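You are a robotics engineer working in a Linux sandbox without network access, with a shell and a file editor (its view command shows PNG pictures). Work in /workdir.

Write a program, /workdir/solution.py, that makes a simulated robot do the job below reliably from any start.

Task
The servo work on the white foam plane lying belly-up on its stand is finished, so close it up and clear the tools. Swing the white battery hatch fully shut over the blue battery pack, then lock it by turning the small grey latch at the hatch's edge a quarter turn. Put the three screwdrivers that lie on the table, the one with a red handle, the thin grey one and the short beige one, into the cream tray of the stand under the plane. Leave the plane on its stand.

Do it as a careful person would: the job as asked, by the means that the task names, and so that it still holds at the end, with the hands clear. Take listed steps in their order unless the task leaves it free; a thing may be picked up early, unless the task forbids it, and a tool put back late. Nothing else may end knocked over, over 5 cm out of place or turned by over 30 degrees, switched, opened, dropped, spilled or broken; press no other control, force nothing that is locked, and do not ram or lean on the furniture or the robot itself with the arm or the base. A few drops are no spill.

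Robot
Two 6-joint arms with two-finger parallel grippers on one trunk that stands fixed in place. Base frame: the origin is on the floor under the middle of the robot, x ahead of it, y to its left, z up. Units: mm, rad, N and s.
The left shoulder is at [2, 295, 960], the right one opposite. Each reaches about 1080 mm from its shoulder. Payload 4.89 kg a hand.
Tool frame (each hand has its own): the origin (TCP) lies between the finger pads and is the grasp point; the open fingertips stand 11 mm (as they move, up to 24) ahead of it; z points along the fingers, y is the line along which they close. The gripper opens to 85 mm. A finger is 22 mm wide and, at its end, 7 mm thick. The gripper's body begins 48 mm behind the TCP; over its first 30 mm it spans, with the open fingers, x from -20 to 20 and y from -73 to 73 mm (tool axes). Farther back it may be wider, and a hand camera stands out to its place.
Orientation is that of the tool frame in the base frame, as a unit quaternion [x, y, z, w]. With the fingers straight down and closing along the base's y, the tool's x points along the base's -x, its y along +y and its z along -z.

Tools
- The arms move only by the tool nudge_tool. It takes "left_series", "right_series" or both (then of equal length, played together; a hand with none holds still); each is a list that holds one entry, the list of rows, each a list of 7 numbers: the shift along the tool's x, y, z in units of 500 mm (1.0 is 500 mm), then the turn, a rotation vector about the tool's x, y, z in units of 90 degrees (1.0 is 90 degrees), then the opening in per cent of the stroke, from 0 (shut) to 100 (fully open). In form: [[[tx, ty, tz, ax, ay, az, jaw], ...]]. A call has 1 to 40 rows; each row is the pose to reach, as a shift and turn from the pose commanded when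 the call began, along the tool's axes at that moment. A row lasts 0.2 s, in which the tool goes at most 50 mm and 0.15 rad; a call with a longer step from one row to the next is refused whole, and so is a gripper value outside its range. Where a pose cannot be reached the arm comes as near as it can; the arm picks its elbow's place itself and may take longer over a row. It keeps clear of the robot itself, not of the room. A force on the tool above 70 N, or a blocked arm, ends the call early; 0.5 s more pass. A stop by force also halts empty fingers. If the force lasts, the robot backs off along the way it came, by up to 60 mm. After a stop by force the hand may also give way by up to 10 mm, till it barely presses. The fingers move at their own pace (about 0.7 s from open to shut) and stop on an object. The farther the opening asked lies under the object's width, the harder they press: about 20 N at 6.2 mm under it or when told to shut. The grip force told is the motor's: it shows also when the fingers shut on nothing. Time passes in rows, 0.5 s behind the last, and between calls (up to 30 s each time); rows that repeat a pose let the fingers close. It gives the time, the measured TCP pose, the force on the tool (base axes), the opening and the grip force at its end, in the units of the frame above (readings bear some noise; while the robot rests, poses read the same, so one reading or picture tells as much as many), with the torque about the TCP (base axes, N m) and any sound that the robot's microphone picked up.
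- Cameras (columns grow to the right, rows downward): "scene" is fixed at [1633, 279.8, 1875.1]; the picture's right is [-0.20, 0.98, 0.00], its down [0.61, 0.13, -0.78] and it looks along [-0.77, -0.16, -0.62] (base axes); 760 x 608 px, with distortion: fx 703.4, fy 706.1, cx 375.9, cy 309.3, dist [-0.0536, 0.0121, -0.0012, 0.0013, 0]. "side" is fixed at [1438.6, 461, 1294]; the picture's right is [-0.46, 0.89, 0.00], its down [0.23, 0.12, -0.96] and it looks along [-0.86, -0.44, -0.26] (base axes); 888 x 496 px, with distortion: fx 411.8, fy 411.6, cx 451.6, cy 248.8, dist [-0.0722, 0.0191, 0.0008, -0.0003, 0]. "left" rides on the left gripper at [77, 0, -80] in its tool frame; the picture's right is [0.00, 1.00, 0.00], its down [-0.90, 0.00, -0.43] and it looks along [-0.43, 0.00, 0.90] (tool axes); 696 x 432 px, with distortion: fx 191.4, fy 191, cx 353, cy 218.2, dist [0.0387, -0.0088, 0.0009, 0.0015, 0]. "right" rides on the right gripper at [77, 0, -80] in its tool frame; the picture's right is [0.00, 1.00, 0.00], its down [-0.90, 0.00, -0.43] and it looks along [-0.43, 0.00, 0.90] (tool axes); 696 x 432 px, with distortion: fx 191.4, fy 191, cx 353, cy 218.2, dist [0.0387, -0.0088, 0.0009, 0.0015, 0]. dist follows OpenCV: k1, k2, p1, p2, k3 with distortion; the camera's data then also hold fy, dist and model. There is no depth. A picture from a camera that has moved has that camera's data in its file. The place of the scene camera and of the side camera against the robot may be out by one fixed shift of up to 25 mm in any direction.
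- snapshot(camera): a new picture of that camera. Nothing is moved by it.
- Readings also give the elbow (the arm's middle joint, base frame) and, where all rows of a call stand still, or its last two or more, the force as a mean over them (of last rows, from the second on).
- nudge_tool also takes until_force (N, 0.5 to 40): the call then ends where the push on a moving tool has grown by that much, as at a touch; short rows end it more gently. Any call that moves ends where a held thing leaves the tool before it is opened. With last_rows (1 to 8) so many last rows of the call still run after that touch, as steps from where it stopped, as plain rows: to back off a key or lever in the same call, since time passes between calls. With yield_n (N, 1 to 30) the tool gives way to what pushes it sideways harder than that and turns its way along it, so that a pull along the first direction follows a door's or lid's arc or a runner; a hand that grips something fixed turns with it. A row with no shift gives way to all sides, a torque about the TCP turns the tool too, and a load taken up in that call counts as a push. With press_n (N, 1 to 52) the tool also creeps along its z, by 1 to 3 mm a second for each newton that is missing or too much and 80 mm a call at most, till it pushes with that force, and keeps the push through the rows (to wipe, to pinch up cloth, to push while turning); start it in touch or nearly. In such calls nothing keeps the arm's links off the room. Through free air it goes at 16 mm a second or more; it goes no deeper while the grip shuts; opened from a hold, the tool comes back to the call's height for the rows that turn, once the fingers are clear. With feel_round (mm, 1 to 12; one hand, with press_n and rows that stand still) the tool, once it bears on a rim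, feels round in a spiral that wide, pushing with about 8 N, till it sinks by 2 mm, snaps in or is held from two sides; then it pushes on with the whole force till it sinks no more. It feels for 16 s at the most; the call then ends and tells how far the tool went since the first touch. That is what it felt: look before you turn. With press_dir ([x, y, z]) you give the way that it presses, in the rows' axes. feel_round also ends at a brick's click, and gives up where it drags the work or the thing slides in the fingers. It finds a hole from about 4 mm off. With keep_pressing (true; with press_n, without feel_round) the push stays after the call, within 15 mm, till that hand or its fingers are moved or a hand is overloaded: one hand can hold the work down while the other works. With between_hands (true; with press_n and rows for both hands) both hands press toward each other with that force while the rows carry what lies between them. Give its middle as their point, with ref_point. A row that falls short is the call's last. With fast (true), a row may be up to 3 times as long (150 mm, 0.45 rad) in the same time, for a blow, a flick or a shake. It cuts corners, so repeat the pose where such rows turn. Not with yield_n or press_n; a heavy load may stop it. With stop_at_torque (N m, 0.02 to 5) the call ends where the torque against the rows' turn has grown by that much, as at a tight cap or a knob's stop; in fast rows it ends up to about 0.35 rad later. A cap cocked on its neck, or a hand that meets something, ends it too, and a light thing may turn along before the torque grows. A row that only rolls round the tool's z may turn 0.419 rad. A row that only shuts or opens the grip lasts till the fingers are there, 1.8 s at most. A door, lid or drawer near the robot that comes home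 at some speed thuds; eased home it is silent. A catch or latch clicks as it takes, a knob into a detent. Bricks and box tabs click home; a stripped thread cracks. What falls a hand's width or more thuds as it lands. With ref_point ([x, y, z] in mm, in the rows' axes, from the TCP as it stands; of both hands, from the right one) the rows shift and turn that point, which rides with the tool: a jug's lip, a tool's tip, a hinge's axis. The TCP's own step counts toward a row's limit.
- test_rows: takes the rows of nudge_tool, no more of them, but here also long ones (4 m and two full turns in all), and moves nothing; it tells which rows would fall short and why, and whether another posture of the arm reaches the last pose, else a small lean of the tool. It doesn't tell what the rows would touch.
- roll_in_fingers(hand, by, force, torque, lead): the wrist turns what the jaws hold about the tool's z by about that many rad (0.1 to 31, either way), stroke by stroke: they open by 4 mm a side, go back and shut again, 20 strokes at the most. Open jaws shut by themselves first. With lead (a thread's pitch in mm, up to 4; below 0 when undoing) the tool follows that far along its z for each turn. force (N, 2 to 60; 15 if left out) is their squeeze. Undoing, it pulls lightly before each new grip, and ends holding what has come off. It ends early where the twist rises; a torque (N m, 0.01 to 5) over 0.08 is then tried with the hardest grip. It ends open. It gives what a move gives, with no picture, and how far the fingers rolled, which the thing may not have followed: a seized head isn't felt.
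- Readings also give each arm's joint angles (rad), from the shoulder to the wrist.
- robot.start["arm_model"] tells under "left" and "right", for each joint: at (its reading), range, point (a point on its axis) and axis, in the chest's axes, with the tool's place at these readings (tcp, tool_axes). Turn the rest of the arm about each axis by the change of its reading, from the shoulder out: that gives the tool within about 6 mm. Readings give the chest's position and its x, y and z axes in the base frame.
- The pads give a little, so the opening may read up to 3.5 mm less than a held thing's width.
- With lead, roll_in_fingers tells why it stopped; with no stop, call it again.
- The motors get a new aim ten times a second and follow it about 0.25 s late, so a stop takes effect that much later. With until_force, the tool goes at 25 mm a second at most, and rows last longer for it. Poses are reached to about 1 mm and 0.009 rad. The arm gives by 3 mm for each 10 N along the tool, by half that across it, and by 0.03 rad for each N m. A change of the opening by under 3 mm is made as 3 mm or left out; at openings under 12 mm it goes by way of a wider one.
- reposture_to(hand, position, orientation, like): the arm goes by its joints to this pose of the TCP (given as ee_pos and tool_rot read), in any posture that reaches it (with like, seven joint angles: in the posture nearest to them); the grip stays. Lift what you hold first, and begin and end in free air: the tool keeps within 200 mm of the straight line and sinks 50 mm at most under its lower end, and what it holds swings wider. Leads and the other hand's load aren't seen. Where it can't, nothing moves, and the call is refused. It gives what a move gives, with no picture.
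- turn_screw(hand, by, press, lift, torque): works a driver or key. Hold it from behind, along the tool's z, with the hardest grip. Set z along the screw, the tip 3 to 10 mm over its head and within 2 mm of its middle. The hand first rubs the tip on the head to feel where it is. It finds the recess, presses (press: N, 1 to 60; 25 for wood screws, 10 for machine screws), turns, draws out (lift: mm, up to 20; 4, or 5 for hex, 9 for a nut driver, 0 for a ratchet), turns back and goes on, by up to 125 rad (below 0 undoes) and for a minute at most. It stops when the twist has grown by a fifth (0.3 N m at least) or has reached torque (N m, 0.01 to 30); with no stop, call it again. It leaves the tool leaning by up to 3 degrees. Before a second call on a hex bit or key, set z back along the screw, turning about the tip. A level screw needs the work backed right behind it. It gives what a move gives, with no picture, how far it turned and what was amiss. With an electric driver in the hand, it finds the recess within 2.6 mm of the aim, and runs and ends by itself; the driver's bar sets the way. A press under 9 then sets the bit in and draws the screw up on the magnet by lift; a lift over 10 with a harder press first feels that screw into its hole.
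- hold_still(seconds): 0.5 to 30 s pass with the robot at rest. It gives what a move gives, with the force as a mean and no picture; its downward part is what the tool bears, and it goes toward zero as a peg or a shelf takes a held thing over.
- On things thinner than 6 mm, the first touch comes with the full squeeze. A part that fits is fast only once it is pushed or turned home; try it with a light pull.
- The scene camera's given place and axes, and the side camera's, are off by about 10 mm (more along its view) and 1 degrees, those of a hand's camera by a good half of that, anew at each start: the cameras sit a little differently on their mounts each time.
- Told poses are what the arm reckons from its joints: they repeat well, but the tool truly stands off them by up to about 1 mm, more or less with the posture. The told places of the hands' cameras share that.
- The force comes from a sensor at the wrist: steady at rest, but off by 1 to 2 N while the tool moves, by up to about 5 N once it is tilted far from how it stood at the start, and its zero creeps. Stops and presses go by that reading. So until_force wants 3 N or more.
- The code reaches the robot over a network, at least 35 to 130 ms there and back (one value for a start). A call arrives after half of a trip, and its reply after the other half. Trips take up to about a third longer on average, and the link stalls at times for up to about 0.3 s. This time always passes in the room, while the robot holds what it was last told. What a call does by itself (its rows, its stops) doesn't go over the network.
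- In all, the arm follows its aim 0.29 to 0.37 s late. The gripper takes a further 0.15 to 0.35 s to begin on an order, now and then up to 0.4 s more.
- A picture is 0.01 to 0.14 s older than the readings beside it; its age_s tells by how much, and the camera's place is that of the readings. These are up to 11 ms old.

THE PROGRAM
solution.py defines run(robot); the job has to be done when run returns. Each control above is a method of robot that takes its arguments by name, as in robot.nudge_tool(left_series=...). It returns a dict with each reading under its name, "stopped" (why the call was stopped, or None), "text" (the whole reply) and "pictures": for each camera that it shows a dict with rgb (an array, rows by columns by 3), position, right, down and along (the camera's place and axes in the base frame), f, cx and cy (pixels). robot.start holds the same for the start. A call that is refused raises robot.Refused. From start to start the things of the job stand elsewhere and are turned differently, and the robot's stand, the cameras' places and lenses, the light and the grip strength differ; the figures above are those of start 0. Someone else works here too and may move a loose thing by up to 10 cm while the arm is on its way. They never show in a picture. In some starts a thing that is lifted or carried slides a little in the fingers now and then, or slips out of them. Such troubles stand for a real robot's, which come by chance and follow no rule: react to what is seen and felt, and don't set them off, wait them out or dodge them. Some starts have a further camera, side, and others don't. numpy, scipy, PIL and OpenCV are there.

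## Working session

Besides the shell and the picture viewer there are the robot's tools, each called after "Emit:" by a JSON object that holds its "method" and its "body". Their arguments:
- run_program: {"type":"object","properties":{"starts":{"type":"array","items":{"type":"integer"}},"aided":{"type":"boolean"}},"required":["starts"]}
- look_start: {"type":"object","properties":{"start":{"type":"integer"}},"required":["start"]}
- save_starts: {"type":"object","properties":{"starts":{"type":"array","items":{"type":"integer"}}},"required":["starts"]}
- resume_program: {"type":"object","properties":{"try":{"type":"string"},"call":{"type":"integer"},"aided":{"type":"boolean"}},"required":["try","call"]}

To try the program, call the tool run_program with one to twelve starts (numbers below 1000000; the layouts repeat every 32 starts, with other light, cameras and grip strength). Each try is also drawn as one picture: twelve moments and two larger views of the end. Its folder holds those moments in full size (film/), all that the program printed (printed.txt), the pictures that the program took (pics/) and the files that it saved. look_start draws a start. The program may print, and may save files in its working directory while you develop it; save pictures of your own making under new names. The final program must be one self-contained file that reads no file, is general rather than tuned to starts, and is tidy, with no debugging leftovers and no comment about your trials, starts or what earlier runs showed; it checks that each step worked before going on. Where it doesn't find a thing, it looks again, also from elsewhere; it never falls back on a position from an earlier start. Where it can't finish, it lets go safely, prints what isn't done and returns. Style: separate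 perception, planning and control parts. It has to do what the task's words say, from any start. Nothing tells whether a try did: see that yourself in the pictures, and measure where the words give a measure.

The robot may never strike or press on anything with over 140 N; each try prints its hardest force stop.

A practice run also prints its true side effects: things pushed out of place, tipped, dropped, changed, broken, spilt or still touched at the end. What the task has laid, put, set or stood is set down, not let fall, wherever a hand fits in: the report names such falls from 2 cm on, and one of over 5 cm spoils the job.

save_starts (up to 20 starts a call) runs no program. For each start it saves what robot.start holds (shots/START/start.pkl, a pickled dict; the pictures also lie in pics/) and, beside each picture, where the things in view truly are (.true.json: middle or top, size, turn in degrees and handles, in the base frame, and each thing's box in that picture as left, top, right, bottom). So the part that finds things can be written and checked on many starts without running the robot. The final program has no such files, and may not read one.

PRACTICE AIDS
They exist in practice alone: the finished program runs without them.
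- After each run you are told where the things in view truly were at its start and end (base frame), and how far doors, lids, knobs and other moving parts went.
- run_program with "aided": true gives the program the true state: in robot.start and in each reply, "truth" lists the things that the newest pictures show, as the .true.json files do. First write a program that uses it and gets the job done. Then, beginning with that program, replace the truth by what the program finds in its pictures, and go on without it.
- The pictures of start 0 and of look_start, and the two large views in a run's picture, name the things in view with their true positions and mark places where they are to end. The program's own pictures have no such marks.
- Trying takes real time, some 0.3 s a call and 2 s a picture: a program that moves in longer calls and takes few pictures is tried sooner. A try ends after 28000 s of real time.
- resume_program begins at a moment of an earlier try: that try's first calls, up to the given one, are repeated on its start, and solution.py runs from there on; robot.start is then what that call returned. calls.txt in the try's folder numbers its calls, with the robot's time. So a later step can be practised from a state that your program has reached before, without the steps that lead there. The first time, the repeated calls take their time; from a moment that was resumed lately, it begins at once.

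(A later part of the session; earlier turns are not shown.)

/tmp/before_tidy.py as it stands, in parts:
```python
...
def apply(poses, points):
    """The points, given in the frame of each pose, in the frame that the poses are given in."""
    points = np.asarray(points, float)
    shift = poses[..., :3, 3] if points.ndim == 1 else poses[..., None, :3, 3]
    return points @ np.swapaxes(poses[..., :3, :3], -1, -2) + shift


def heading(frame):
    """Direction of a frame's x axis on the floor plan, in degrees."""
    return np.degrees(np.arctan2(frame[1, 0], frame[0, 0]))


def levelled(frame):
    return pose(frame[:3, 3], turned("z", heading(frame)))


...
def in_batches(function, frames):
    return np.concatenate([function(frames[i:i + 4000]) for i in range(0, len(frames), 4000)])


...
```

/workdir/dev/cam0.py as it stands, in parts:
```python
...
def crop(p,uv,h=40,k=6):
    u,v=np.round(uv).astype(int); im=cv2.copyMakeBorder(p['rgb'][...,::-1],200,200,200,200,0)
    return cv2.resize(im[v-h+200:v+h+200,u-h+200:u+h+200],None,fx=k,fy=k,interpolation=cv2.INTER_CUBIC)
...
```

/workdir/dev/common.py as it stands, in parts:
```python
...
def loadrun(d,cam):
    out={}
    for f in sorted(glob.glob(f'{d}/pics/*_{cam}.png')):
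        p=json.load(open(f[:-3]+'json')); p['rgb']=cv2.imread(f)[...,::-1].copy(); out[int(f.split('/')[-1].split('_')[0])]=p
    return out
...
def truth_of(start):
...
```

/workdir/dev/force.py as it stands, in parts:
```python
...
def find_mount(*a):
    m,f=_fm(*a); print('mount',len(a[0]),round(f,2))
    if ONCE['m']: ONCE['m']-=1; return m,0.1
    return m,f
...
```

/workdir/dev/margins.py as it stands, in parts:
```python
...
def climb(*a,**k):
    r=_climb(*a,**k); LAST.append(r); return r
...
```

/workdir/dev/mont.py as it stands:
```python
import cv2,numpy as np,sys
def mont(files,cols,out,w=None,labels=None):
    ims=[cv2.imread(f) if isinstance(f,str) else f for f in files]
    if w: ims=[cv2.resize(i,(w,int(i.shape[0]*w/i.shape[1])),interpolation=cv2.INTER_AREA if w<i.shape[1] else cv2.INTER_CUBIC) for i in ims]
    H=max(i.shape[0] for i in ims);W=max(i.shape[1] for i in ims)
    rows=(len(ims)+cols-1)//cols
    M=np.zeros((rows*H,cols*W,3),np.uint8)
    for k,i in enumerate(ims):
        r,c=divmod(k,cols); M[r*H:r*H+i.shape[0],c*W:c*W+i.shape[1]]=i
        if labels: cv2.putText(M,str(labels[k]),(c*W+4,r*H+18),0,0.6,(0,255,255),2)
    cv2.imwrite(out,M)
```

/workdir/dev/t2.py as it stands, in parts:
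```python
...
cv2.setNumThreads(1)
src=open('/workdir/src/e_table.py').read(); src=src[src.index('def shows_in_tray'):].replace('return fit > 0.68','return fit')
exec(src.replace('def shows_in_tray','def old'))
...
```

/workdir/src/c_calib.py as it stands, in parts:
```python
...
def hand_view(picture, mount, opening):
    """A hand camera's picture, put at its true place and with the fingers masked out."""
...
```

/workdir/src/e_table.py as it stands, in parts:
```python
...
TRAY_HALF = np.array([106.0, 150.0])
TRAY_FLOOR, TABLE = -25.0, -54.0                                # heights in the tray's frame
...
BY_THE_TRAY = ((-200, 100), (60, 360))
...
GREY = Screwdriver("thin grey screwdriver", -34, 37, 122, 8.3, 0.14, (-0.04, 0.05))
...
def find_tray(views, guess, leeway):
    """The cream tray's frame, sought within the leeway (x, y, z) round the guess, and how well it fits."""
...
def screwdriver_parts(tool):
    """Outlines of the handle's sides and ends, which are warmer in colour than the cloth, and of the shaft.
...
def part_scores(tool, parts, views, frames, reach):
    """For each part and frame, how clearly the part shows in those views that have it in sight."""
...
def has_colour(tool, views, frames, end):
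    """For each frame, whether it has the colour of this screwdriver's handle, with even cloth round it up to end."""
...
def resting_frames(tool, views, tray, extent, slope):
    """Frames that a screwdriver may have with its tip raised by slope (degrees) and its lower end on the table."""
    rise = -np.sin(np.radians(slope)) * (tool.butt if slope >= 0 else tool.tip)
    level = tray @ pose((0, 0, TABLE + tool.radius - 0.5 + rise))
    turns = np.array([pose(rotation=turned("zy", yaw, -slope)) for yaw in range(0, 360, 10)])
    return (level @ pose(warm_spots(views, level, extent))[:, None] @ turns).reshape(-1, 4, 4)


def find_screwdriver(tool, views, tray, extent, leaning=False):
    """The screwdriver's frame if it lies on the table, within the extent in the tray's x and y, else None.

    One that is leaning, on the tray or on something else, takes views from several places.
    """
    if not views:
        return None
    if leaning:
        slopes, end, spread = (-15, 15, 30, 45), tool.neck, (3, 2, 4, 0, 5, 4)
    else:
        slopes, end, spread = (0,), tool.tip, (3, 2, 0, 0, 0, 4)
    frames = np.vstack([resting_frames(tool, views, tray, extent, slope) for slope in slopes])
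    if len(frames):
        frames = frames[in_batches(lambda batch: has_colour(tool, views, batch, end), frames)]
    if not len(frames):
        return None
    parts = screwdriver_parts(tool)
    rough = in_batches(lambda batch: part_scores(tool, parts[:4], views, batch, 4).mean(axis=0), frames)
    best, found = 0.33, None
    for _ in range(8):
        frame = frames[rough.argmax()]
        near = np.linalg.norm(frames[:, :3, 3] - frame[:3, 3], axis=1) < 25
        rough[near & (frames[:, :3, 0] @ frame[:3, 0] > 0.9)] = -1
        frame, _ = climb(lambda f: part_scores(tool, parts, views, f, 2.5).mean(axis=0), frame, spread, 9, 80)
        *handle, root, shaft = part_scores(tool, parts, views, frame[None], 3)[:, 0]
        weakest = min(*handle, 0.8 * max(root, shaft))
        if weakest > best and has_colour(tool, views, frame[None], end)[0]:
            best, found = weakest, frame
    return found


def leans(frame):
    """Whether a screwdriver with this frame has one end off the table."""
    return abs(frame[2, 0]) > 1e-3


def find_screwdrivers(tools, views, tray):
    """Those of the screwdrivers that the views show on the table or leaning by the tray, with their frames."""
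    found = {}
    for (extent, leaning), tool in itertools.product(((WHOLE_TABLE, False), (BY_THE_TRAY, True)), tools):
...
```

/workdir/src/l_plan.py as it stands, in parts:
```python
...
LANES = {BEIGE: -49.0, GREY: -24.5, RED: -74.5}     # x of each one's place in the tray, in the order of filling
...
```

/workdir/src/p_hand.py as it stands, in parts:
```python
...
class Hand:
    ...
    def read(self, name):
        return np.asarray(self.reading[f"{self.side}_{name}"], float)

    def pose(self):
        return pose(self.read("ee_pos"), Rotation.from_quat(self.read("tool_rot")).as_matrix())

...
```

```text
truly, at the start (base frame, mm): battery hatch middle [721.0, -140.0, 1166.0], turned to 80.0 degrees (shut 0.0, open 165.0); hatch latch middle [650.0, -86.0, 1131.0], turned to 90.0 degrees (shut 0.0, open 90.0); flat screwdriver middle [856.0, 330.0, 770.0], turned 140.0 degrees; parts tray middle [741.0, -72.0, 797.0], turned 168.0 degrees; fine screwdriver middle [716.0, 232.0, 768.0], turned 135.0 degrees; pocket screwdriver middle [640.0, 166.0, 766.0], turned 135.0 degrees; elevator link adjuster middle [246.0, -55.0, 1092.0], turned to 360.0 degrees (shut 0.0, open 1080.0); left main wheel middle [603.0, -210.0, 1194.0], turned to -0.2 degrees (shut 0.0, open 360.0); elevator middle [209.0, -11.0, 1068.0], turned to 3.0 degrees (shut 0.0, open 30.0); right main wheel middle [646.0, 38.0, 1200.0], turned to -0.2 degrees (shut 0.0, open 360.0); rudder link adjuster middle [255.0, 10.0, 1033.0], turned to -360.0 degrees (shut 0.0, open 1080.0); foam trainer plane middle [589.0, -76.0, 1037.0], turned 170.0 degrees; battery strap middle [692.0, -115.0, 1086.0], its own corners [[696.0, -130.0, 1064.0], [680.0, -127.0, 1065.0], [688.0, -88.0, 1090.0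], [704.0, -91.0, 1089.0]], 79% lying open; rudder middle [181.0, -3.0, 976.0], turned to -3.0 degrees (shut 0.0, open 35.0); battery pack middle [694.0, -108.0, 1074.0], turned 170.0 degrees
truly, at the end (base frame, mm): battery hatch middle [727.0, -100.0, 1121.0], turned to -0.0 degrees (shut 0.0, open 165.0); hatch latch middle [653.0, -90.0, 1131.0], turned to 0.6 degrees (shut 0.0, open 90.0); flat screwdriver middle [675.0, 1.0, 798.0], turned -103.0 degrees; parts tray middle [741.0, -71.0, 797.0], turned 168.0 degrees; fine screwdriver middle [730.0, -7.0, 797.0], turned -101.0 degrees; pocket screwdriver middle [708.0, 19.0, 795.0], turned -102.0 degrees; left main wheel middle [603.0, -211.0, 1193.0], turned to -0.1 degrees (shut 0.0, open 360.0); right main wheel middle [646.0, 38.0, 1200.0], turned to -0.1 degrees (shut 0.0, open 360.0); elevator trim slider middle [942.0, 111.0, 815.0], slid to 0.0 (shut -9.0, open 9.0); foam trainer plane middle [589.0, -76.0, 1037.0], turned 170.0 degrees; elevator stick middle [960.0, 80.0, 831.0], turned to -0.0 degrees (shut 0.0, open 25.0); servo tester knob middle [890.0, 390.0, 785.0], turned to -120.0 degrees (shut -120.0, open 120.0); servo horn middle [849.0, 424.0, 788.0], turned to -45.0 degrees (shut 0.0, open 60.0); transmitter power switch middle [984.0, 124.0, 814.0], slid to 11.0 (shut 0.0, open 11.0); servo tester middle [884.0, 396.0, 773.0], turned 135.0 degrees; aileron gimbal middle [960.0, 80.0, 802.0], turned to 0.0 degrees (shut 0.0, open 25.0)
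truly, parts that move: battery hatch turns from 0 (shut) to 165 (open) degrees: 80 at the start, -0 to 80 on the way, -0 at the end; hatch latch turns from 0 (shut) to 90 (open) degrees: 90 at the start, 0.6 to 90 on the way, 0.6 at the end; elevator link adjuster turns from 0 (shut) to 1080 (open) degrees: 360 at the start, 360 to 360 on the way, 360 at the end; left main wheel turns from 0 (shut) to 360 (open) degrees: -0.2 at the start, -0.2 to -0.1 on the way, -0.1 at the end; elevator turns from 0 (shut) to 30 (open) degrees: 3 at the start, 3 to 3.4 on the way, 3.4 at the end; right main wheel turns from 0 (shut) to 360 (open) degrees: -0.2 at the start, -0.2 to -0.1 on the way, -0.1 at the end; rudder link adjuster turns from 0 (shut) to 1080 (open) degrees: -360 at the start, -360 to -360 on the way, -360 at the end; rudder turns from 0 (shut) to 35 (open) degrees: -3 at the start, -3 to -3 on the way, -3 at the end
The hatch is shut and locked, and the three screwdrivers lie in the tray.

start 1343: the program ran to its end; ended at 249 s after 110 calls; force stops 0; side effects: none; picture: runs/022_start1343/film.png
truly, at the start (base frame, mm): battery hatch middle [721.0, -140.0, 1166.0], turned to 80.0 degrees (shut 0.0, open 165.0); hatch latch middle [650.0, -86.0, 1131.0], turned to 90.0 degrees (shut 0.0, open 90.0); flat screwdriver middle [812.0, 293.0, 770.0], turned -82.0 degrees; parts tray middle [741.0, -72.0, 797.0], turned 168.0 degrees; fine screwdriver middle [716.0, 232.0, 768.0], turned 135.0 degrees; pocket screwdriver middle [640.0, 166.0, 766.0], turned 135.0 degrees; right main wheel middle [646.0, 38.0, 1200.0], turned to -0.2 degrees (shut 0.0, open 360.0); elevator link adjuster middle [246.0, -55.0, 1092.0], turned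 to 360.0 degrees (shut 0.0, open 1080.0); elevator middle [209.0, -11.0, 1068.0], turned to 3.0 degrees (shut 0.0, open 30.0)
truly, at the end (base frame, mm): battery hatch middle [727.0, -100.0, 1121.0], turned to -0.0 degrees (shut 0.0, open 165.0); hatch latch middle [653.0, -90.0, 1131.0], turned to 0.2 degrees (shut 0.0, open 90.0); flat screwdriver middle [679.0, 0.0, 798.0], turned -101.0 degrees; parts tray middle [741.0, -71.0, 797.0], turned 169.0 degrees; fine screwdriver middle [728.0, -8.0, 797.0], turned -102.0 degrees; pocket screwdriver middle [709.0, 19.0, 795.0], turned -104.0 degrees; left main wheel middle [603.0, -210.0, 1193.0], turned to -0.1 degrees (shut 0.0, open 360.0); right main wheel middle [646.0, 38.0, 1200.0], turned to -0.1 degrees (shut 0.0, open 360.0); elevator trim slider middle [942.0, 111.0, 815.0], slid to 0.0 (shut -9.0, open 9.0); foam trainer plane middle [589.0, -76.0, 1037.0], turned 170.0 degrees; elevator stick middle [960.0, 80.0, 831.0], turned to -0.0 degrees (shut 0.0, open 25.0); servo tester knob middle [890.0, 390.0, 785.0], turned to -120.0 degrees (shut -120.0, open 120.0); servo horn middle [849.0, 424.0, 788.0], turned to -45.0 degrees (shut 0.0, open 60.0); transmitter power switch middle [984.0, 124.0, 814.0], slid to 11.0 (shut 0.0, open 11.0); servo tester middle [884.0, 396.0, 773.0], turned 135.0 degrees; aileron gimbal middle [960.0, 80.0, 802.0], turned to 0.0 degrees (shut 0.0, open 25.0)
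truly, parts that move: battery hatch turns from 0 (shut) to 165 (open) degrees: 80 at the start, -0 to 80 on the way, -0 at the end; hatch latch turns from 0 (shut) to 90 (open) degrees: 90 at the start, 0.2 to 90 on the way, 0.2 at the end; right main wheel turns from 0 (shut) to 360 (open) degrees: -0.2 at the start, -0.2 to -0.1 on the way, -0.1 at the end; elevator link adjuster turns from 0 (shut) to 1080 (open) degrees: 360 at the start, 360 to 360 on the way, 360 at the end; elevator turns from 0 (shut) to 30 (open) degrees: 3 at the start, 3 to 3.4 on the way, 3.4 at the end; left main wheel turns from 0 (shut) to 360 (open) degrees: -0.2 at the start, -0.2 to -0.1 on the way, -0.1 at the end; nose wheel turns from 0 (shut) to 360 (open) degrees: -0.2 at the start, -0.2 to -0.1 on the way, -0.1 at the end; nose gear turns from 0 (shut) to 40 (open) degrees: 0 at the start, 0 to 0 on the way, 0 at the end
The hatch is shut and locked, and the three screwdrivers lie in the tray.

start 1359: the program ran to its end; ended at 270 s after 128 calls; force stops 0; side effects: none; picture: runs/022_start1359/film.png
truly, at the start (base frame, mm): battery hatch middle [721.0, -140.0, 1166.0], turned to 80.0 degrees (shut 0.0, open 165.0); hatch latch middle [650.0, -86.0, 1131.0], turned to 90.0 degrees (shut 0.0, open 90.0); flat screwdriver middle [779.0, 285.0, 770.0], turned -34.0 degrees; parts tray middle [741.0, -72.0, 797.0], turned 168.0 degrees; fine screwdriver middle [716.0, 232.0, 768.0], turned 135.0 degrees; pocket screwdriver middle [640.0, 166.0, 766.0], turned 135.0 degrees; elevator link adjuster middle [246.0, -55.0, 1092.0], turned to 360.0 degrees (shut 0.0, open 1080.0); elevator middle [209.0, -11.0, 1068.0], turned to 3.0 degrees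 (shut 0.0, open 30.0); right main wheel middle [646.0, 38.0, 1200.0], turned to -0.2 degrees (shut 0.0, open 360.0); rudder middle [181.0, -3.0, 976.0], turned to -3.0 degrees (shut 0.0, open 35.0)
truly, at the end (base frame, mm): battery hatch middle [726.0, -100.0, 1121.0], turned to -0.0 degrees (shut 0.0, open 165.0); hatch latch middle [652.0, -90.0, 1131.0], turned to 0.4 degrees (shut 0.0, open 90.0); flat screwdriver middle [678.0, 0.0, 798.0], turned -101.0 degrees; parts tray middle [740.0, -71.0, 797.0], turned 169.0 degrees; fine screwdriver middle [727.0, -7.0, 797.0], turned -101.0 degrees; pocket screwdriver middle [708.0, 14.0, 795.0], turned -102.0 degrees; left main wheel middle [602.0, -211.0, 1193.0], turned to -0.1 degrees (shut 0.0, open 360.0); right main wheel middle [646.0, 37.0, 1200.0], turned to -0.1 degrees (shut 0.0, open 360.0); elevator trim slider middle [942.0, 111.0, 815.0], slid to 0.0 (shut -9.0, open 9.0); foam trainer plane middle [589.0, -76.0, 1037.0], turned 170.0 degrees; elevator stick middle [960.0, 80.0, 831.0], turned to -0.0 degrees (shut 0.0, open 25.0); battery pack middle [694.0, -108.0, 1074.0], turned 170.0 degrees; servo tester knob middle [890.0, 390.0, 785.0], turned to -120.0 degrees (shut -120.0, open 120.0); servo horn middle [849.0, 424.0, 788.0], turned to -45.0 degrees (shut 0.0, open 60.0); transmitter power switch middle [984.0, 124.0, 814.0], slid to 11.0 (shut 0.0, open 11.0); battery strap middle [691.0, -115.0, 1085.0], its own corners [[696.0, -130.0, 1064.0], [680.0, -127.0, 1064.0], [688.0, -88.0, 1090.0], [704.0, -91.0, 1089.0]], 78% lying open
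truly, parts that move: battery hatch turns from 0 (shut) to 165 (open) degrees: 80 at the start, -0 to 80 on the way, -0 at the end; hatch latch turns from 0 (shut) to 90 (open) degrees: 90 at the start, 0.4 to 90 on the way, 0.4 at the end; elevator link adjuster turns from 0 (shut) to 1080 (open) degrees: 360 at the start, 360 to 360 on the way, 360 at the end; elevator turns from 0 (shut) to 30 (open) degrees: 3 at the start, 3 to 3.4 on the way, 3.4 at the end; right main wheel turns from 0 (shut) to 360 (open) degrees: -0.2 at the start, -0.2 to -0.1 on the way, -0.1 at the end; rudder turns from 0 (shut) to 35 (open) degrees: -3 at the start, -3 to -3 on the way, -3 at the end; left main wheel turns from 0 (shut) to 360 (open) degrees: -0.2 at the start, -0.2 to -0.1 on the way, -0.1 at the end; nose wheel turns from 0 (shut) to 360 (open) degrees: -0.2 at the start, -0.2 to -0.1 on the way, -0.1 at the end
The hatch is shut and locked, and the three screwdrivers lie in the tray.
```

```bash
cd /workdir && cp solution.py /tmp/solution_v22.py && python3 - <<'E'
from PIL import Image, ImageDraw
import glob
W=Image.new('RGB',(200*9,135*8))
for r,d in enumerate(('1063','1133','1203','1359')):
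    fs=sorted(glob.glob(f'runs/022_start{d}/pics/*_left.png'))[1:]
    print(d,len(fs),[f.split('/')[-1][:3] for f in fs])
    for i,f in enumerate(fs[:18]):
        im=Image.open(f).crop((150,20,550,290)).resize((200,135)); ImageDraw.Draw(im).text((2,2),d+' '+f.split('/')[-1][:3],fill='yellow')
        W.paste(im,(200*(i%9),135*(2*r+i//9)))
W.save('/tmp/m22.png')
W=Image.new('RGB',(500*3,400*2))
for i,(k,box) in enumerate((('102',(290,180,415,280)),('107',(150,130,325,270)),('121',(300,160,450,280)),('118',(150,140,325,280)),('163',(290,120,490,280)),('167',(150,110,350,270)))):
    W.paste(Image.open(f'runs/019_start616/pics/{k}_left.png').crop(box).resize((500,400),Image.BICUBIC),(500*(i%3),400*(i//3)))
W.save('/tmp/z616.png')
E
sed -n 64,110p runs/019_start616/calls.txt | tr '\n' ';'
```

```text
1063 19 ['054', '056', '059', '061', '064', '077', '079', '082', '084', '087', '105', '108', '127', '129', '147', '149', '151', '153', '155']
1133 19 ['053', '056', '058', '060', '063', '084', '087', '100', '102', '104', '106', '109', '128', '131', '149', '151', '154', '156', '158']
1203 19 ['053', '056', '058', '060', '063', '082', '085', '103', '106', '120', '122', '124', '126', '129', '147', '149', '151', '154', '156']
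1359 19 ['053', '056', '058', '060', '063', '084', '087', '106', '109', '120', '123', '125', '127', '130', '148', '150', '152', '155', '157']
64 134.8 s nudge_tool;65 134.8 s snapshot;66 144.0 s nudge_tool;67 144.1 s snapshot;68 146.6 s nudge_tool;69 148.1 s nudge_tool;70 149.2 s nudge_tool;71 154.1 s nudge_tool;72 155.2 s nudge_tool;73 157.5 s nudge_tool;74 159.7 s nudge_tool;75 166.7 s nudge_tool;76 168.8 s nudge_tool;77 170.5 s nudge_tool;78 171.6 s nudge_tool;79 173.5 s nudge_tool;80 175.5 s nudge_tool;81 175.5 s snapshot;82 177.7 s nudge_tool;83 177.7 s snapshot;84 179.9 s nudge_tool;85 179.9 s snapshot;86 183.3 s nudge_tool;87 183.3 s snapshot;88 189.3 s nudge_tool;89 189.4 s snapshot;90 192.8 s nudge_tool;91 192.8 s snapshot;92 195.0 s nudge_tool;93 195.1 s snapshot;94 197.2 s nudge_tool;95 197.3 s snapshot;96 203.2 s nudge_tool;97 203.2 s snapshot;98 213.1 s nudge_tool;99 213.1 s snapshot;100 216.0 s nudge_tool;101 217.5 s nudge_tool;102 218.6 s nudge_tool;103 223.5 s nudge_tool;104 224.6 s nudge_tool;105 226.9 s nudge_tool;106 228.6 s nudge_tool;107 229.7 s nudge_tool;108 231.4 s nudge_tool;109 238.7 s nudge_tool;110 238.8 s snapshot;
```

View /tmp/m22.png

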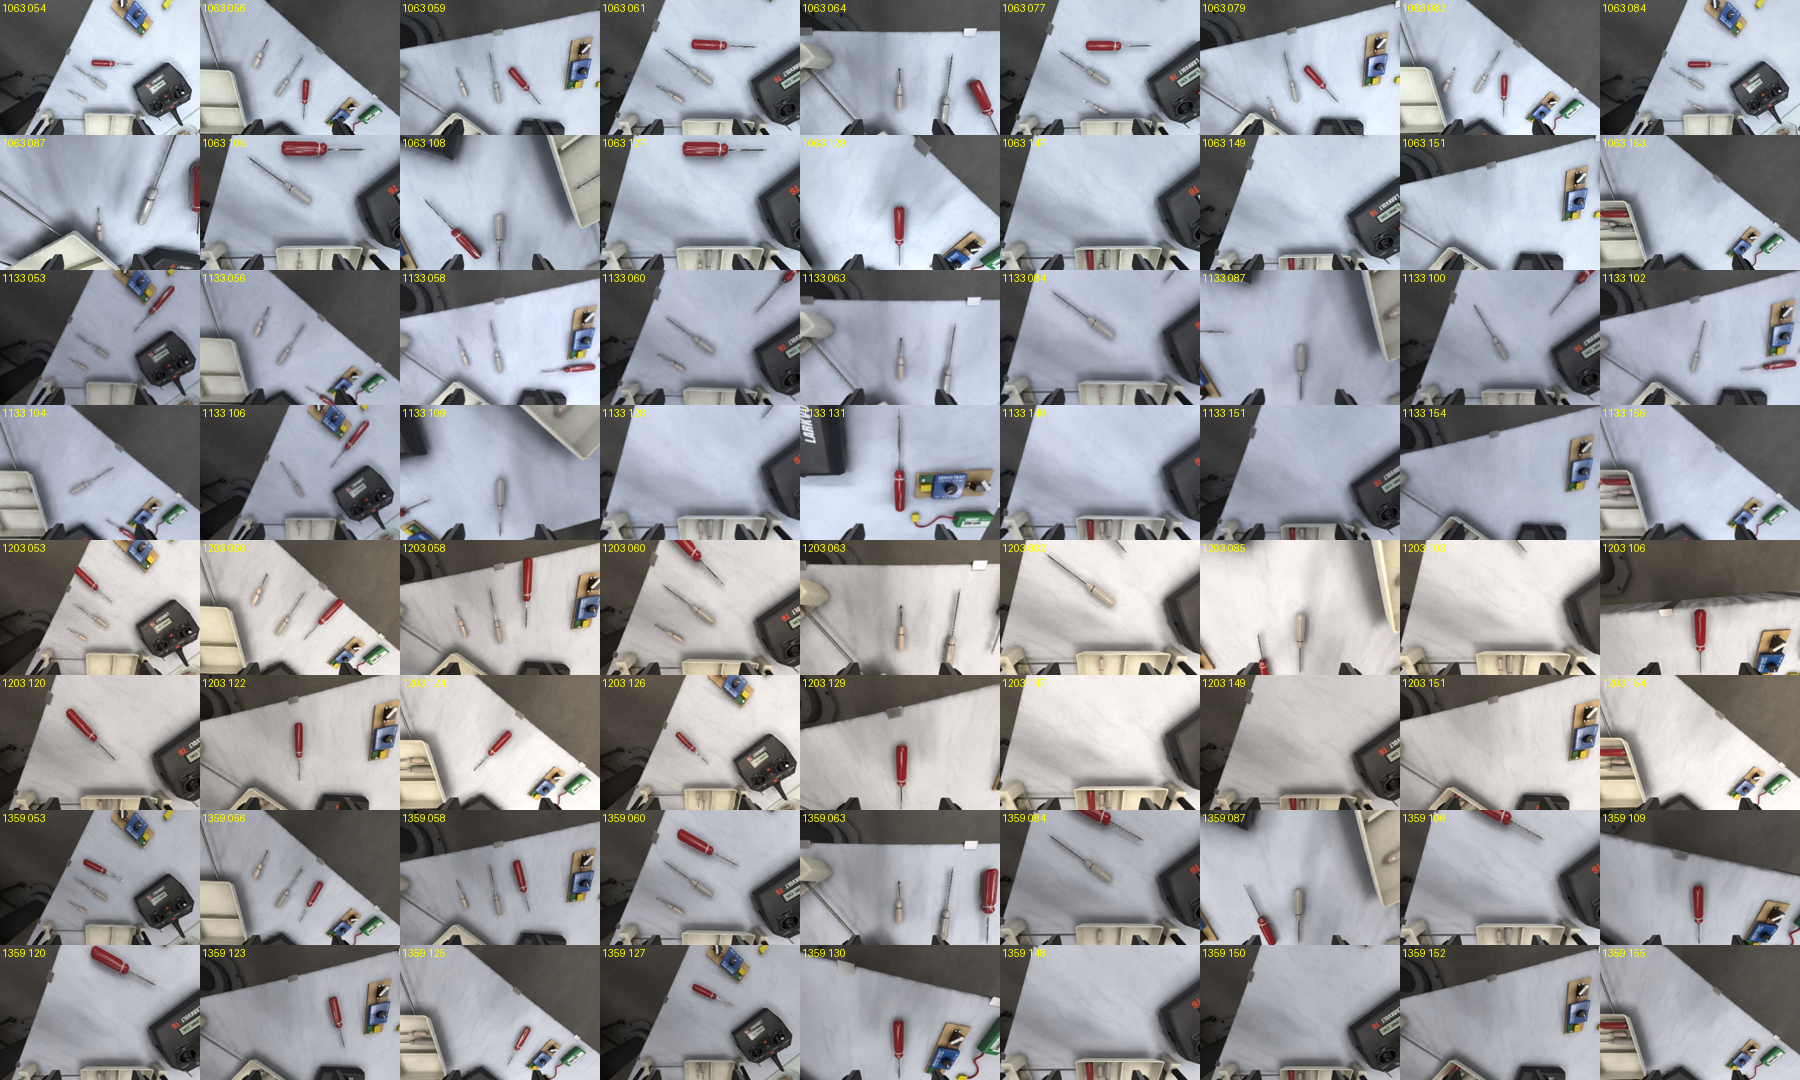

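View /tmp/z616.png

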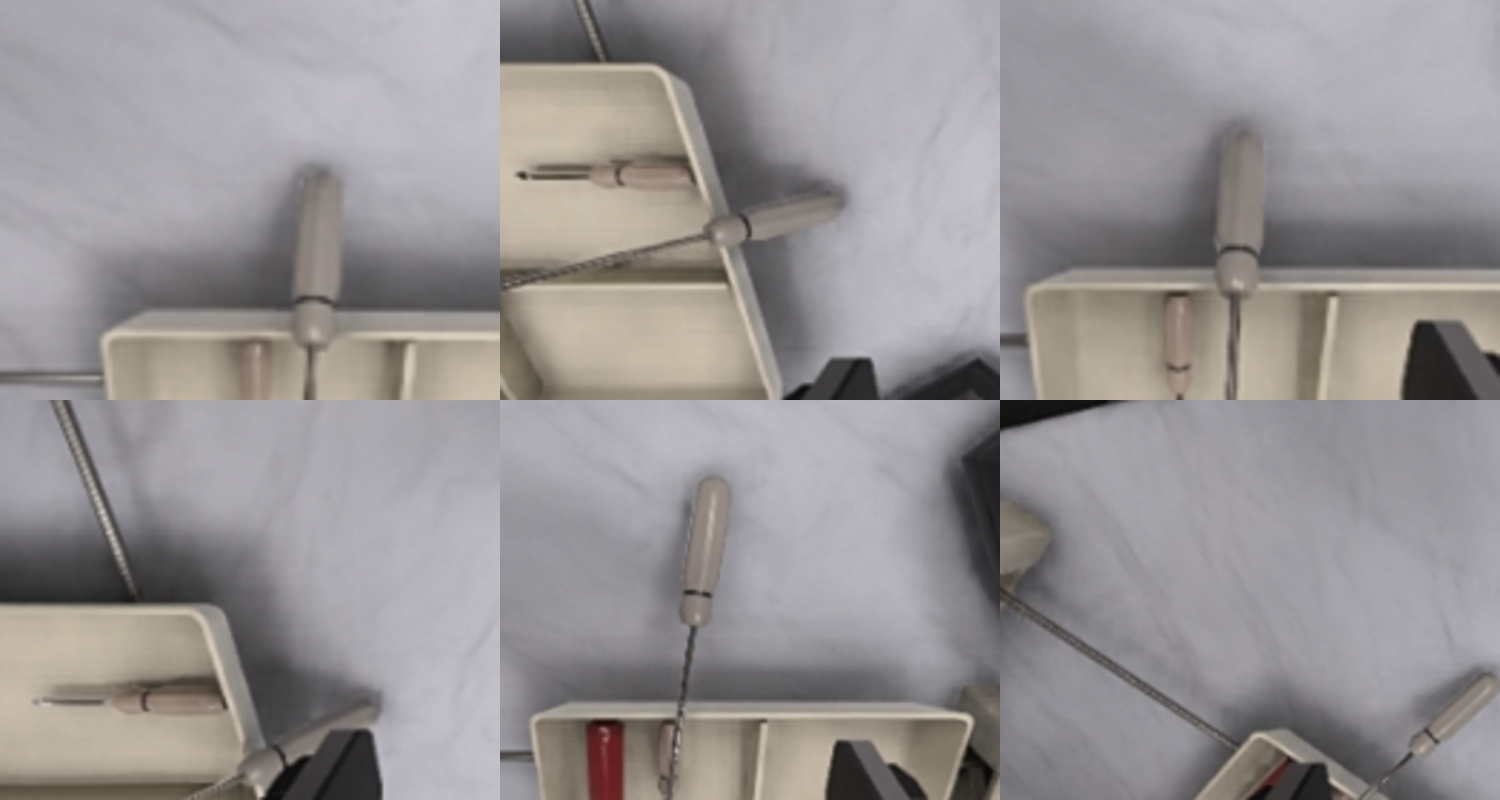

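```bash
cd /workdir && cat src/k_kin.py | sed -n '/^def spheres\|^def plane_bulk/,$p' | head -70; cat dev/drop.py; cat > dev/steep.py <<'E'
exec(open('/workdir/dev/common.py').read())
d='/workdir/runs/019_start616'
P=loadrun(d,'left'); ks=sorted(P)[1:]
m,f=find_mount([P[k] for k in ks[:4]],85.); V={k:hand_view(P[k],m,85.) for k in ks}
T=truth_of(616)
tray,ft=find_tray([V[k] for k in ks[:4]],levelled(T['plane'])@pose((26,30,-310)),(126,60,20)); print(ft,tray[:3,3])
tool=GREY; parts=screwdriver_parts(tool)
for keys in ((102,105,107,109),(112,114,116,118),(136,139,141,143)):
    views=[V[k] for k in keys]
    for slope in (30,45,52,60,70):
        frames=resting_frames(tool,views,tray,BY_THE_TRAY,slope); n=len(frames)
        col=in_batches(lambda b:has_colour(tool,views,b,tool.neck),frames)
        rough=in_batches(lambda b:part_scores(tool,parts[:4],views,b,4).mean(axis=0),frames)
        for nm,fr in (('all',frames[rough.argmax()]),('col',frames[(rough-9*~col).argmax()])):
            fr,s=climb(lambda f:part_scores(tool,parts,views,f,2.5).mean(axis=0),fr,(3,2,4,0,5,4),9,80)
            print(keys[0],slope,nm,n,col.sum(),(np.linalg.inv(tray)@fr)[:3,3],'slope %.0f yaw %.0f'%(np.degrees(np.arcsin(fr[2,0])),heading(fr)),part_scores(tool,parts,views,fr[None],3)[:,0],has_colour(tool,views,fr[None],tool.neck))
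E
python3 dev/steep.py
```

```text
def plane_bulk(plane):
    """Balls that fill the plane and its stand."""
    body = [balls_along([(-330, 0, -65), (-90, 0, -55)], 38, 25), balls_along([(-440, 0, -70), (-330, 0, -65)], 18),
            balls_along([(232, 0, 0), (228, 0, 65)], 28), balls_along([(290, 0, -70), (345, 0, -70)], 45, 25)]
    for side in (1, -1):
        body += [balls_along([(-80, side * 26, z), (270, side * 26, z)], 26, 20) for z in (-28, -62, -96)]
        body += [balls_along([(-60, side * 24, -125), (110, side * 24, -130)], 26, 20),
                 balls_along([(-20, side * 25, -4), (-22, side * 115, 72)], 3),
                 balls_along([(-22 + 22 * np.cos(a), side * 126, 72 + 22 * np.sin(a)) for a in np.arange(8) * 0.9], 11),
                 balls_along([(-462, side * 35, -78), (-449, side * 196, -78), (-382, side * 198, -78),
                              (-370, side * 186, -78), (-333, side * 30, -78)], 5, 10),
                 balls_along([(-410, side * 30, -78), (-410, side * 190, -78)], 5, 20)]
    stand = []
    for x in (-182, 218):
        cradle = [(156, -305), (136, -147), (180, -97), (177, -72), (146, -62), (-18, -127), (-99, -20), (-124, -42),
                  (-87, -152), (-104, -305)]
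        stand += [balls_along([(x, y, z) for y, z in cradle], 13), balls_along([(x, -105, -325), (x, 162, -325)], 21)]
    upright = levelled(plane) @ pose(rotation=turned("z", -2))
    return np.vstack([placed(plane, np.vstack(body)), placed(upright, np.vstack(stand))])


def tray_bulk(tray):
    """Balls that stand for the tray's rim, the foot of its walls, the two rods that it rests on, and the table."""
    corners = [(1, 1), (1, -1), (-1, -1), (-1, 1), (1, 1)]
    walls = [balls_along([(*(TRAY_HALF - 2) * corner, z) for corner in corners], 2, 8) for z in (-2, -32)]
    rods = [balls_along([(-260, y, -37), (125, y, -37)], 3, 5) for y in (99, -123)]
    return placed(tray, np.vstack([*walls, *rods, (0, 250, TABLE - 5 - 1e5, 1e5)]))


def screwdriver_bulk(tool, lying):
    """Balls that fill a screwdriver."""
    handle = balls_along([(tool.butt + tool.radius, 0, 0), (tool.neck - tool.radius, 0, 0)], tool.radius + 0.5, 4)
    return placed(lying, np.vstack([handle, balls_along([(tool.neck, 0, 0), (tool.tip, 0, 0)], 2, 4)]))


def finger_room(tcp, opening, balls):
    """Distance of the nearest ball from the fingers, which thicken toward the knuckles, and the gap between them."""
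    x, y, z = apply(np.linalg.inv(tcp), balls[:, :3]).T
    height = fingertip(opening) - z
    top = height + balls[:, 3]
    beyond = np.array([np.abs(x) - np.interp(top, (36, 42), (11, 19)),
                       np.abs(y) - opening / 2 - np.interp(top, (5, 7, 36, 48), (6.6, 12.5, 12.5, 33)), -height])
    return (np.linalg.norm(np.maximum(beyond, 0), axis=0) + np.minimum(beyond.max(axis=0), 0) - balls[:, 3]).min()
# dev only: lets go of each screwdriver once, at a given tray y on the last leg; skips the hatch
DROPS={BEIGE:185,GREY:225,RED:200}
_carry=Bench.carry
def carry(self,transfer,place):
    tool=[t for t in LANES if abs(2*t.radius-transfer.hold.width)<0.1]
    y=DROPS.pop(tool[0],None) if tool else None
    if y is None: return _carry(self,transfer,place)
    hand=self.hand; goal=over_place(transfer,place)
    way=plan_carry(hand.arm,hand.joints(),hand.pose(),goal,hand.obstacles,hand.yard)
    hand.feel(way[:-1],25,0.14)
    poses=steps_between(hand.pose(),goal,25,0.14)+[goal]*3
    steps=np.linalg.inv(hand.pose())@np.array(poses); tw=Rotation.from_matrix(steps[:,:3,:3]).as_rotvec()
    ys=(np.linalg.inv(self.tray)@np.array(poses))[:,1,3]
    rows=np.column_stack([steps[:,:3,3]/500,tw/(np.pi/2),np.where(ys<y,36,0)])
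    hand.reading=hand.robot.nudge_tool(left_series=[rows.tolist()]); hand.set_grip(0); NOTE('DROPPED',tool[0],y)
    for t in hand.robot.snapshot(camera='scene').get('truth',[]):
        if 'screwdriver' in t['name']: NOTE('   truth',t['name'],apply(np.linalg.inv(self.tray),t['centre']).round(),t['yaw'])
    return False
Bench.carry=carry
def run(robot):
    r=np.random.default_rng(int(abs(robot.start['left_ee_pos'][0])*10))
    DROPS.update({BEIGE:r.uniform(170,225),GREY:r.uniform(170,265),RED:r.uniform(170,265)})
    t={x['name']:x for x in robot.start['truth']}; c=t['hatch latch']['pivot'] if 'hatch latch' in t else None
    sh=(-35.4,35.4,0) if t['parts tray']['centre'][0]<720 else (0,0,0)
    _y=unit([43,248,6]); _x=unit([0.984,-0.1735,-0.047]); _z=unit(np.cross(_x,_y)); _x=np.cross(_y,_z)
    plane=pose(sh)@pose([649.3,-89,1126],np.c_[_x,_y,_z])
    h=Hand(robot,'right'); h.travel(pose(LOOKOUTS[1],fingers_down(180)))
    undone=[]; clear_tools(Hand(robot,'left'),plane,undone); print(undone)
0.7198622822761536 [704.3  -35.66 813.28]
102 30 all 2088 862 [-24.97 160.86 -27.66] slope 37 yaw -109 [ 0.43  0.48  0.64 -0.08  0.54  0.6 ] [ True]
102 30 col 2088 862 [-24.97 160.86 -27.66] slope 37 yaw -109 [ 0.43  0.48  0.64 -0.08  0.54  0.6 ] [ True]
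102 45 all 2304 1077 [-25.13 171.6  -23.32] slope 64 yaw -116 [ 0.64  0.62  0.57 -0.16  0.98  0.91] [ True]
102 45 col 2304 1077 [-25.13 171.6  -23.32] slope 64 yaw -116 [ 0.64  0.62  0.57 -0.16  0.98  0.91] [ True]
102 52 all 2160 1193 [-26.98 173.15 -12.31] slope 55 yaw -110 [ 0.58  0.59  0.62 -0.08  0.93  0.93] [ True]
102 52 col 2160 1193 [-26.98 173.15 -12.31] slope 55 yaw -110 [ 0.58  0.59  0.62 -0.08  0.93  0.93] [ True]
102 60 all 2196 1242 [-26.79 172.96 -12.57] slope 55 yaw -110 [ 0.58  0.59  0.62 -0.08  0.93  0.93] [ True]
102 60 col 2196 1242 [-26.79 172.96 -12.57] slope 55 yaw -110 [ 0.58  0.59  0.62 -0.08  0.93  0.93] [ True]
102 70 all 2304 1270 [-25.07 172.07 -22.46] slope 63 yaw -116 [ 0.56  0.59  0.57 -0.16  0.98  0.91] [ True]
102 70 col 2304 1270 [-25.07 172.07 -22.46] slope 63 yaw -116 [ 0.56  0.59  0.57 -0.16  0.98  0.91] [ True]
112 30 all 1728 615 [-24.13 180.72 -37.07] slope 37 yaw 68 [0.49 0.61 0.01 0.12 0.2  0.05] [ True]
112 30 col 1728 615 [-24.13 180.72 -37.07] slope 37 yaw 68 [0.49 0.61 0.01 0.12 0.2  0.05] [ True]
112 45 all 2016 929 [-25.74 172.24 -14.51] slope 54 yaw -111 [ 0.51  0.53  0.66 -0.31  0.76  0.85] [ True]
112 45 col 2016 929 [-25.74 172.24 -14.51] slope 54 yaw -111 [ 0.51  0.53  0.66 -0.31  0.76  0.85] [ True]
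112 52 all 2052 1020 [-26.05 169.02 -24.25] slope 60 yaw -112 [ 0.54  0.54  0.57 -0.27  0.84  0.92] [ True]
112 52 col 2052 1020 [-26.05 169.02 -24.25] slope 60 yaw -112 [ 0.54  0.54  0.57 -0.27  0.84  0.92] [ True]
112 60 all 2160 1087 [-25.91 169.27 -23.79] slope 61 yaw -113 [ 0.56  0.54  0.58 -0.28  0.84  0.91] [ True]
112 60 col 2160 1087 [-25.91 169.27 -23.79] slope 61 yaw -113 [ 0.56  0.54  0.58 -0.28  0.84  0.91] [ True]
112 70 all 2196 1145 [-24.66 178.52 -14.86] slope 68 yaw -113 [ 0.57  0.6   0.62 -0.22  0.8   0.77] [ True]
112 70 col 2196 1145 [-24.66 178.52 -14.86] slope 68 yaw -113 [ 0.57  0.6   0.62 -0.22  0.8   0.77] [ True]
136 30 all 5292 1529 [-29.54 357.59 -35.01] slope 34 yaw -1 [1.   1.   0.92 0.96 0.01 0.  ] [False]
136 30 col 5292 1529 [-57.4  351.46 -41.84] slope 52 yaw 3 [0.97 0.97 0.7  0.18 0.59 0.28] [False]
136 45 all 5436 1514 [-37.16 354.78 -20.03] slope 51 yaw -2 [1.   1.   0.98 0.76 0.07 0.02] [False]
136 45 col 5436 1514 [-24.88 171.45 -23.25] slope 63 yaw -116 [ 0.64  0.62  0.57 -0.15  0.98  0.95] [ True]
136 52 all 5364 1427 [-37.3  354.97 -19.68] slope 51 yaw -2 [1.   1.   0.98 0.76 0.07 0.02] [False]
136 52 col 5364 1427 [-27.13 173.33 -11.29] slope 55 yaw -110 [ 0.58  0.59  0.63 -0.05  0.92  0.92] [ True]
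136 60 all 5580 1397 [-58.74 349.8  -27.79] slope 58 yaw 7 [1.   0.95 0.96 0.37 0.46 0.26] [False]
136 60 col 5580 1397 [-27.1  173.47 -11.28] slope 55 yaw -110 [ 0.58  0.59  0.63 -0.05  0.92  0.92] [ True]
136 70 all 5616 1334 [-64.13 348.85 -18.76] slope 69 yaw 1 [0.99 1.   0.98 0.33 0.24 0.09] [False]
136 70 col 5616 1334 [-26.32 172.34 -13.05] slope 55 yaw -111 [ 0.54  0.57  0.63 -0.07  0.91  0.91] [ True]
```

```bash
cd /workdir && cp -r src src_v22 && python3 - <<'E'
p='src/e_table.py'; s=open(p).read()
a=s.index('def find_screwdriver(tool'); b=s.index('def leans(')
s=s[:a]+'''def find_screwdriver(tool, views, tray, extent, leaning=False):
    """The screwdriver's frame if it lies on the table, within the extent in the tray's x and y, else None.

    One that is leaning, on the tray or on something else, takes views from several places.
    """
    def score(frames):
        ends = apply(np.linalg.inv(tray) @ frames, [(tool.butt + tool.radius, 0, 0), (tool.tip, 0, 0)])
        off_table = np.abs((ends[..., 2] - (tool.radius, 0)).min(axis=1) - TABLE)
        return part_scores(tool, parts, views, frames, 2.5).mean(axis=0) - 0.01 * off_table

    if not views:
        return None
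    if leaning:
        slopes, end, spread = (-15, 15, 30, 45, 60), tool.neck, (3, 2, 4, 0, 5, 4)
    else:
        slopes, end, spread = (0,), tool.tip, (3, 2, 0, 0, 0, 4)
    frames = np.vstack([resting_frames(tool, views, tray, extent, slope) for slope in slopes])
    if len(frames):
        frames = frames[in_batches(lambda batch: has_colour(tool, views, batch, end), frames)]
    if not len(frames):
        return None
    parts = screwdriver_parts(tool)
    rough = in_batches(lambda batch: part_scores(tool, parts[:4], views, batch, 4).mean(axis=0), frames)
    best, found = 0.33, None
    for _ in range(8):
        frame = frames[rough.argmax()]
        near = np.linalg.norm(frames[:, :3, 3] - frame[:3, 3], axis=1) < 25
        rough[near & (frames[:, :3, 0] @ frame[:3, 0] > 0.9)] = -1
        frame, _ = climb(score, frame, spread, 9, 80)
        *handle, neck, root, shaft = part_scores(tool, parts, views, frame[None], 3)[:, 0]
        if leaning and (np.abs(apply(np.linalg.inv(tray) @ frame, (tool.neck, 0, 0))[:2]) < TRAY_HALF + 20).all():
            neck = 0.6 * min(root, shaft)                           # against the cream tray, only the shaft shows
        weakest = min(*handle, neck, 0.8 * max(root, shaft))
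        if weakest > best and has_colour(tool, views, frame[None], end)[0]:
            best, found = weakest, frame
    return found


'''+s[b:]
open(p,'w').write(s)
E
cat > dev/steep2.py <<'E'
import os; os.environ['OMP_NUM_THREADS']='1'
exec(open('/workdir/dev/common.py').read())
from multiprocessing import Pool
cv2.setNumThreads(1)
def show(found,tray): return '; '.join('%s %s slope %.0f yaw %.0f'%(t.name.split()[-2],(np.linalg.inv(tray)@fr)[:3,3].round(),np.degrees(np.arcsin(fr[2,0])),heading(fr)) for t,fr in found.items())
def prep(d):
    P=loadrun(d,'left'); ks=sorted(P)[1:]
    m,f=find_mount([P[k] for k in ks[:4]],85.); V={k:hand_view(P[k],m,85.) for k in ks}
    T=truth_of(int(d.split('start')[1]))
    tray,ft=find_tray([V[k] for k in ks[:4]],levelled(T['plane'])@pose((26,30,-310)),(126,60,20))
    return V,ks,tray
def last(d):
    V,ks,tray=prep(d); t=time.time()
    return d+' END: '+show(find_screwdrivers(LANES,[V[k] for k in ks[-4:]],tray),tray)+' %.1fs'%(time.time()-t)
if __name__=='__main__':
    V,ks,tray=prep('runs/019_start616')
    for keys in ((102,105,107,109),(112,114,116,118),(136,139,141,143),(165,167,169,172),(184,186,188,191)):
        print(keys,show(find_screwdrivers(LANES,[V[k] for k in keys],tray),tray),flush=True)
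    with Pool(2) as p:
        for s in p.imap(last,sorted(glob.glob('runs/019_*')+glob.glob('runs/022_*'))): print(s,flush=True)
E
python3 dev/steep2.py
```

```text
(102, 105, 107, 109) red [-30. 402. -44.] slope 0 yaw 170; beige [-24. 176. -31.] slope 57 yaw -111
(112, 114, 116, 118) red [-31. 401. -44.] slope 0 yaw 170; grey [-26. 169. -23.] slope 60 yaw -112
(136, 139, 141, 143) red [-33. 356. -44.] slope 0 yaw 180; beige [-24. 176. -31.] slope 57 yaw -111
(165, 167, 169, 172) grey [-27. 220. -33.] slope 28 yaw -112
(184, 186, 188, 191) grey [-40. 222. -34.] slope 26 yaw -119
runs/019_start527 END:  2.7s
runs/019_start546 END:  2.9s
runs/019_start581 END:  2.5s
runs/019_start616 END:  2.2s
runs/019_start651 END:  2.1s
runs/019_start690 END:  3.5s
runs/019_start725 END:  2.3s
runs/019_start760 END:  5.1s
runs/019_start795 END:  2.5s
runs/019_start830 END:  3.9s
runs/019_start833 END:  6.1s
runs/019_start877 END:  3.7s
runs/022_start1007 END:  4.4s
runs/022_start1028 END:  2.2s
runs/022_start1063 END:  3.7s
runs/022_start1098 END:  2.0s
runs/022_start1133 END:  2.7s
runs/022_start1168 END:  2.5s
runs/022_start1203 END:  2.5s
runs/022_start1238 END:  2.5s
runs/022_start1273 END:  3.5s
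runs/022_start1308 END:  2.5s
runs/022_start1343 END:  2.4s
runs/022_start1359 END:  2.5s
```

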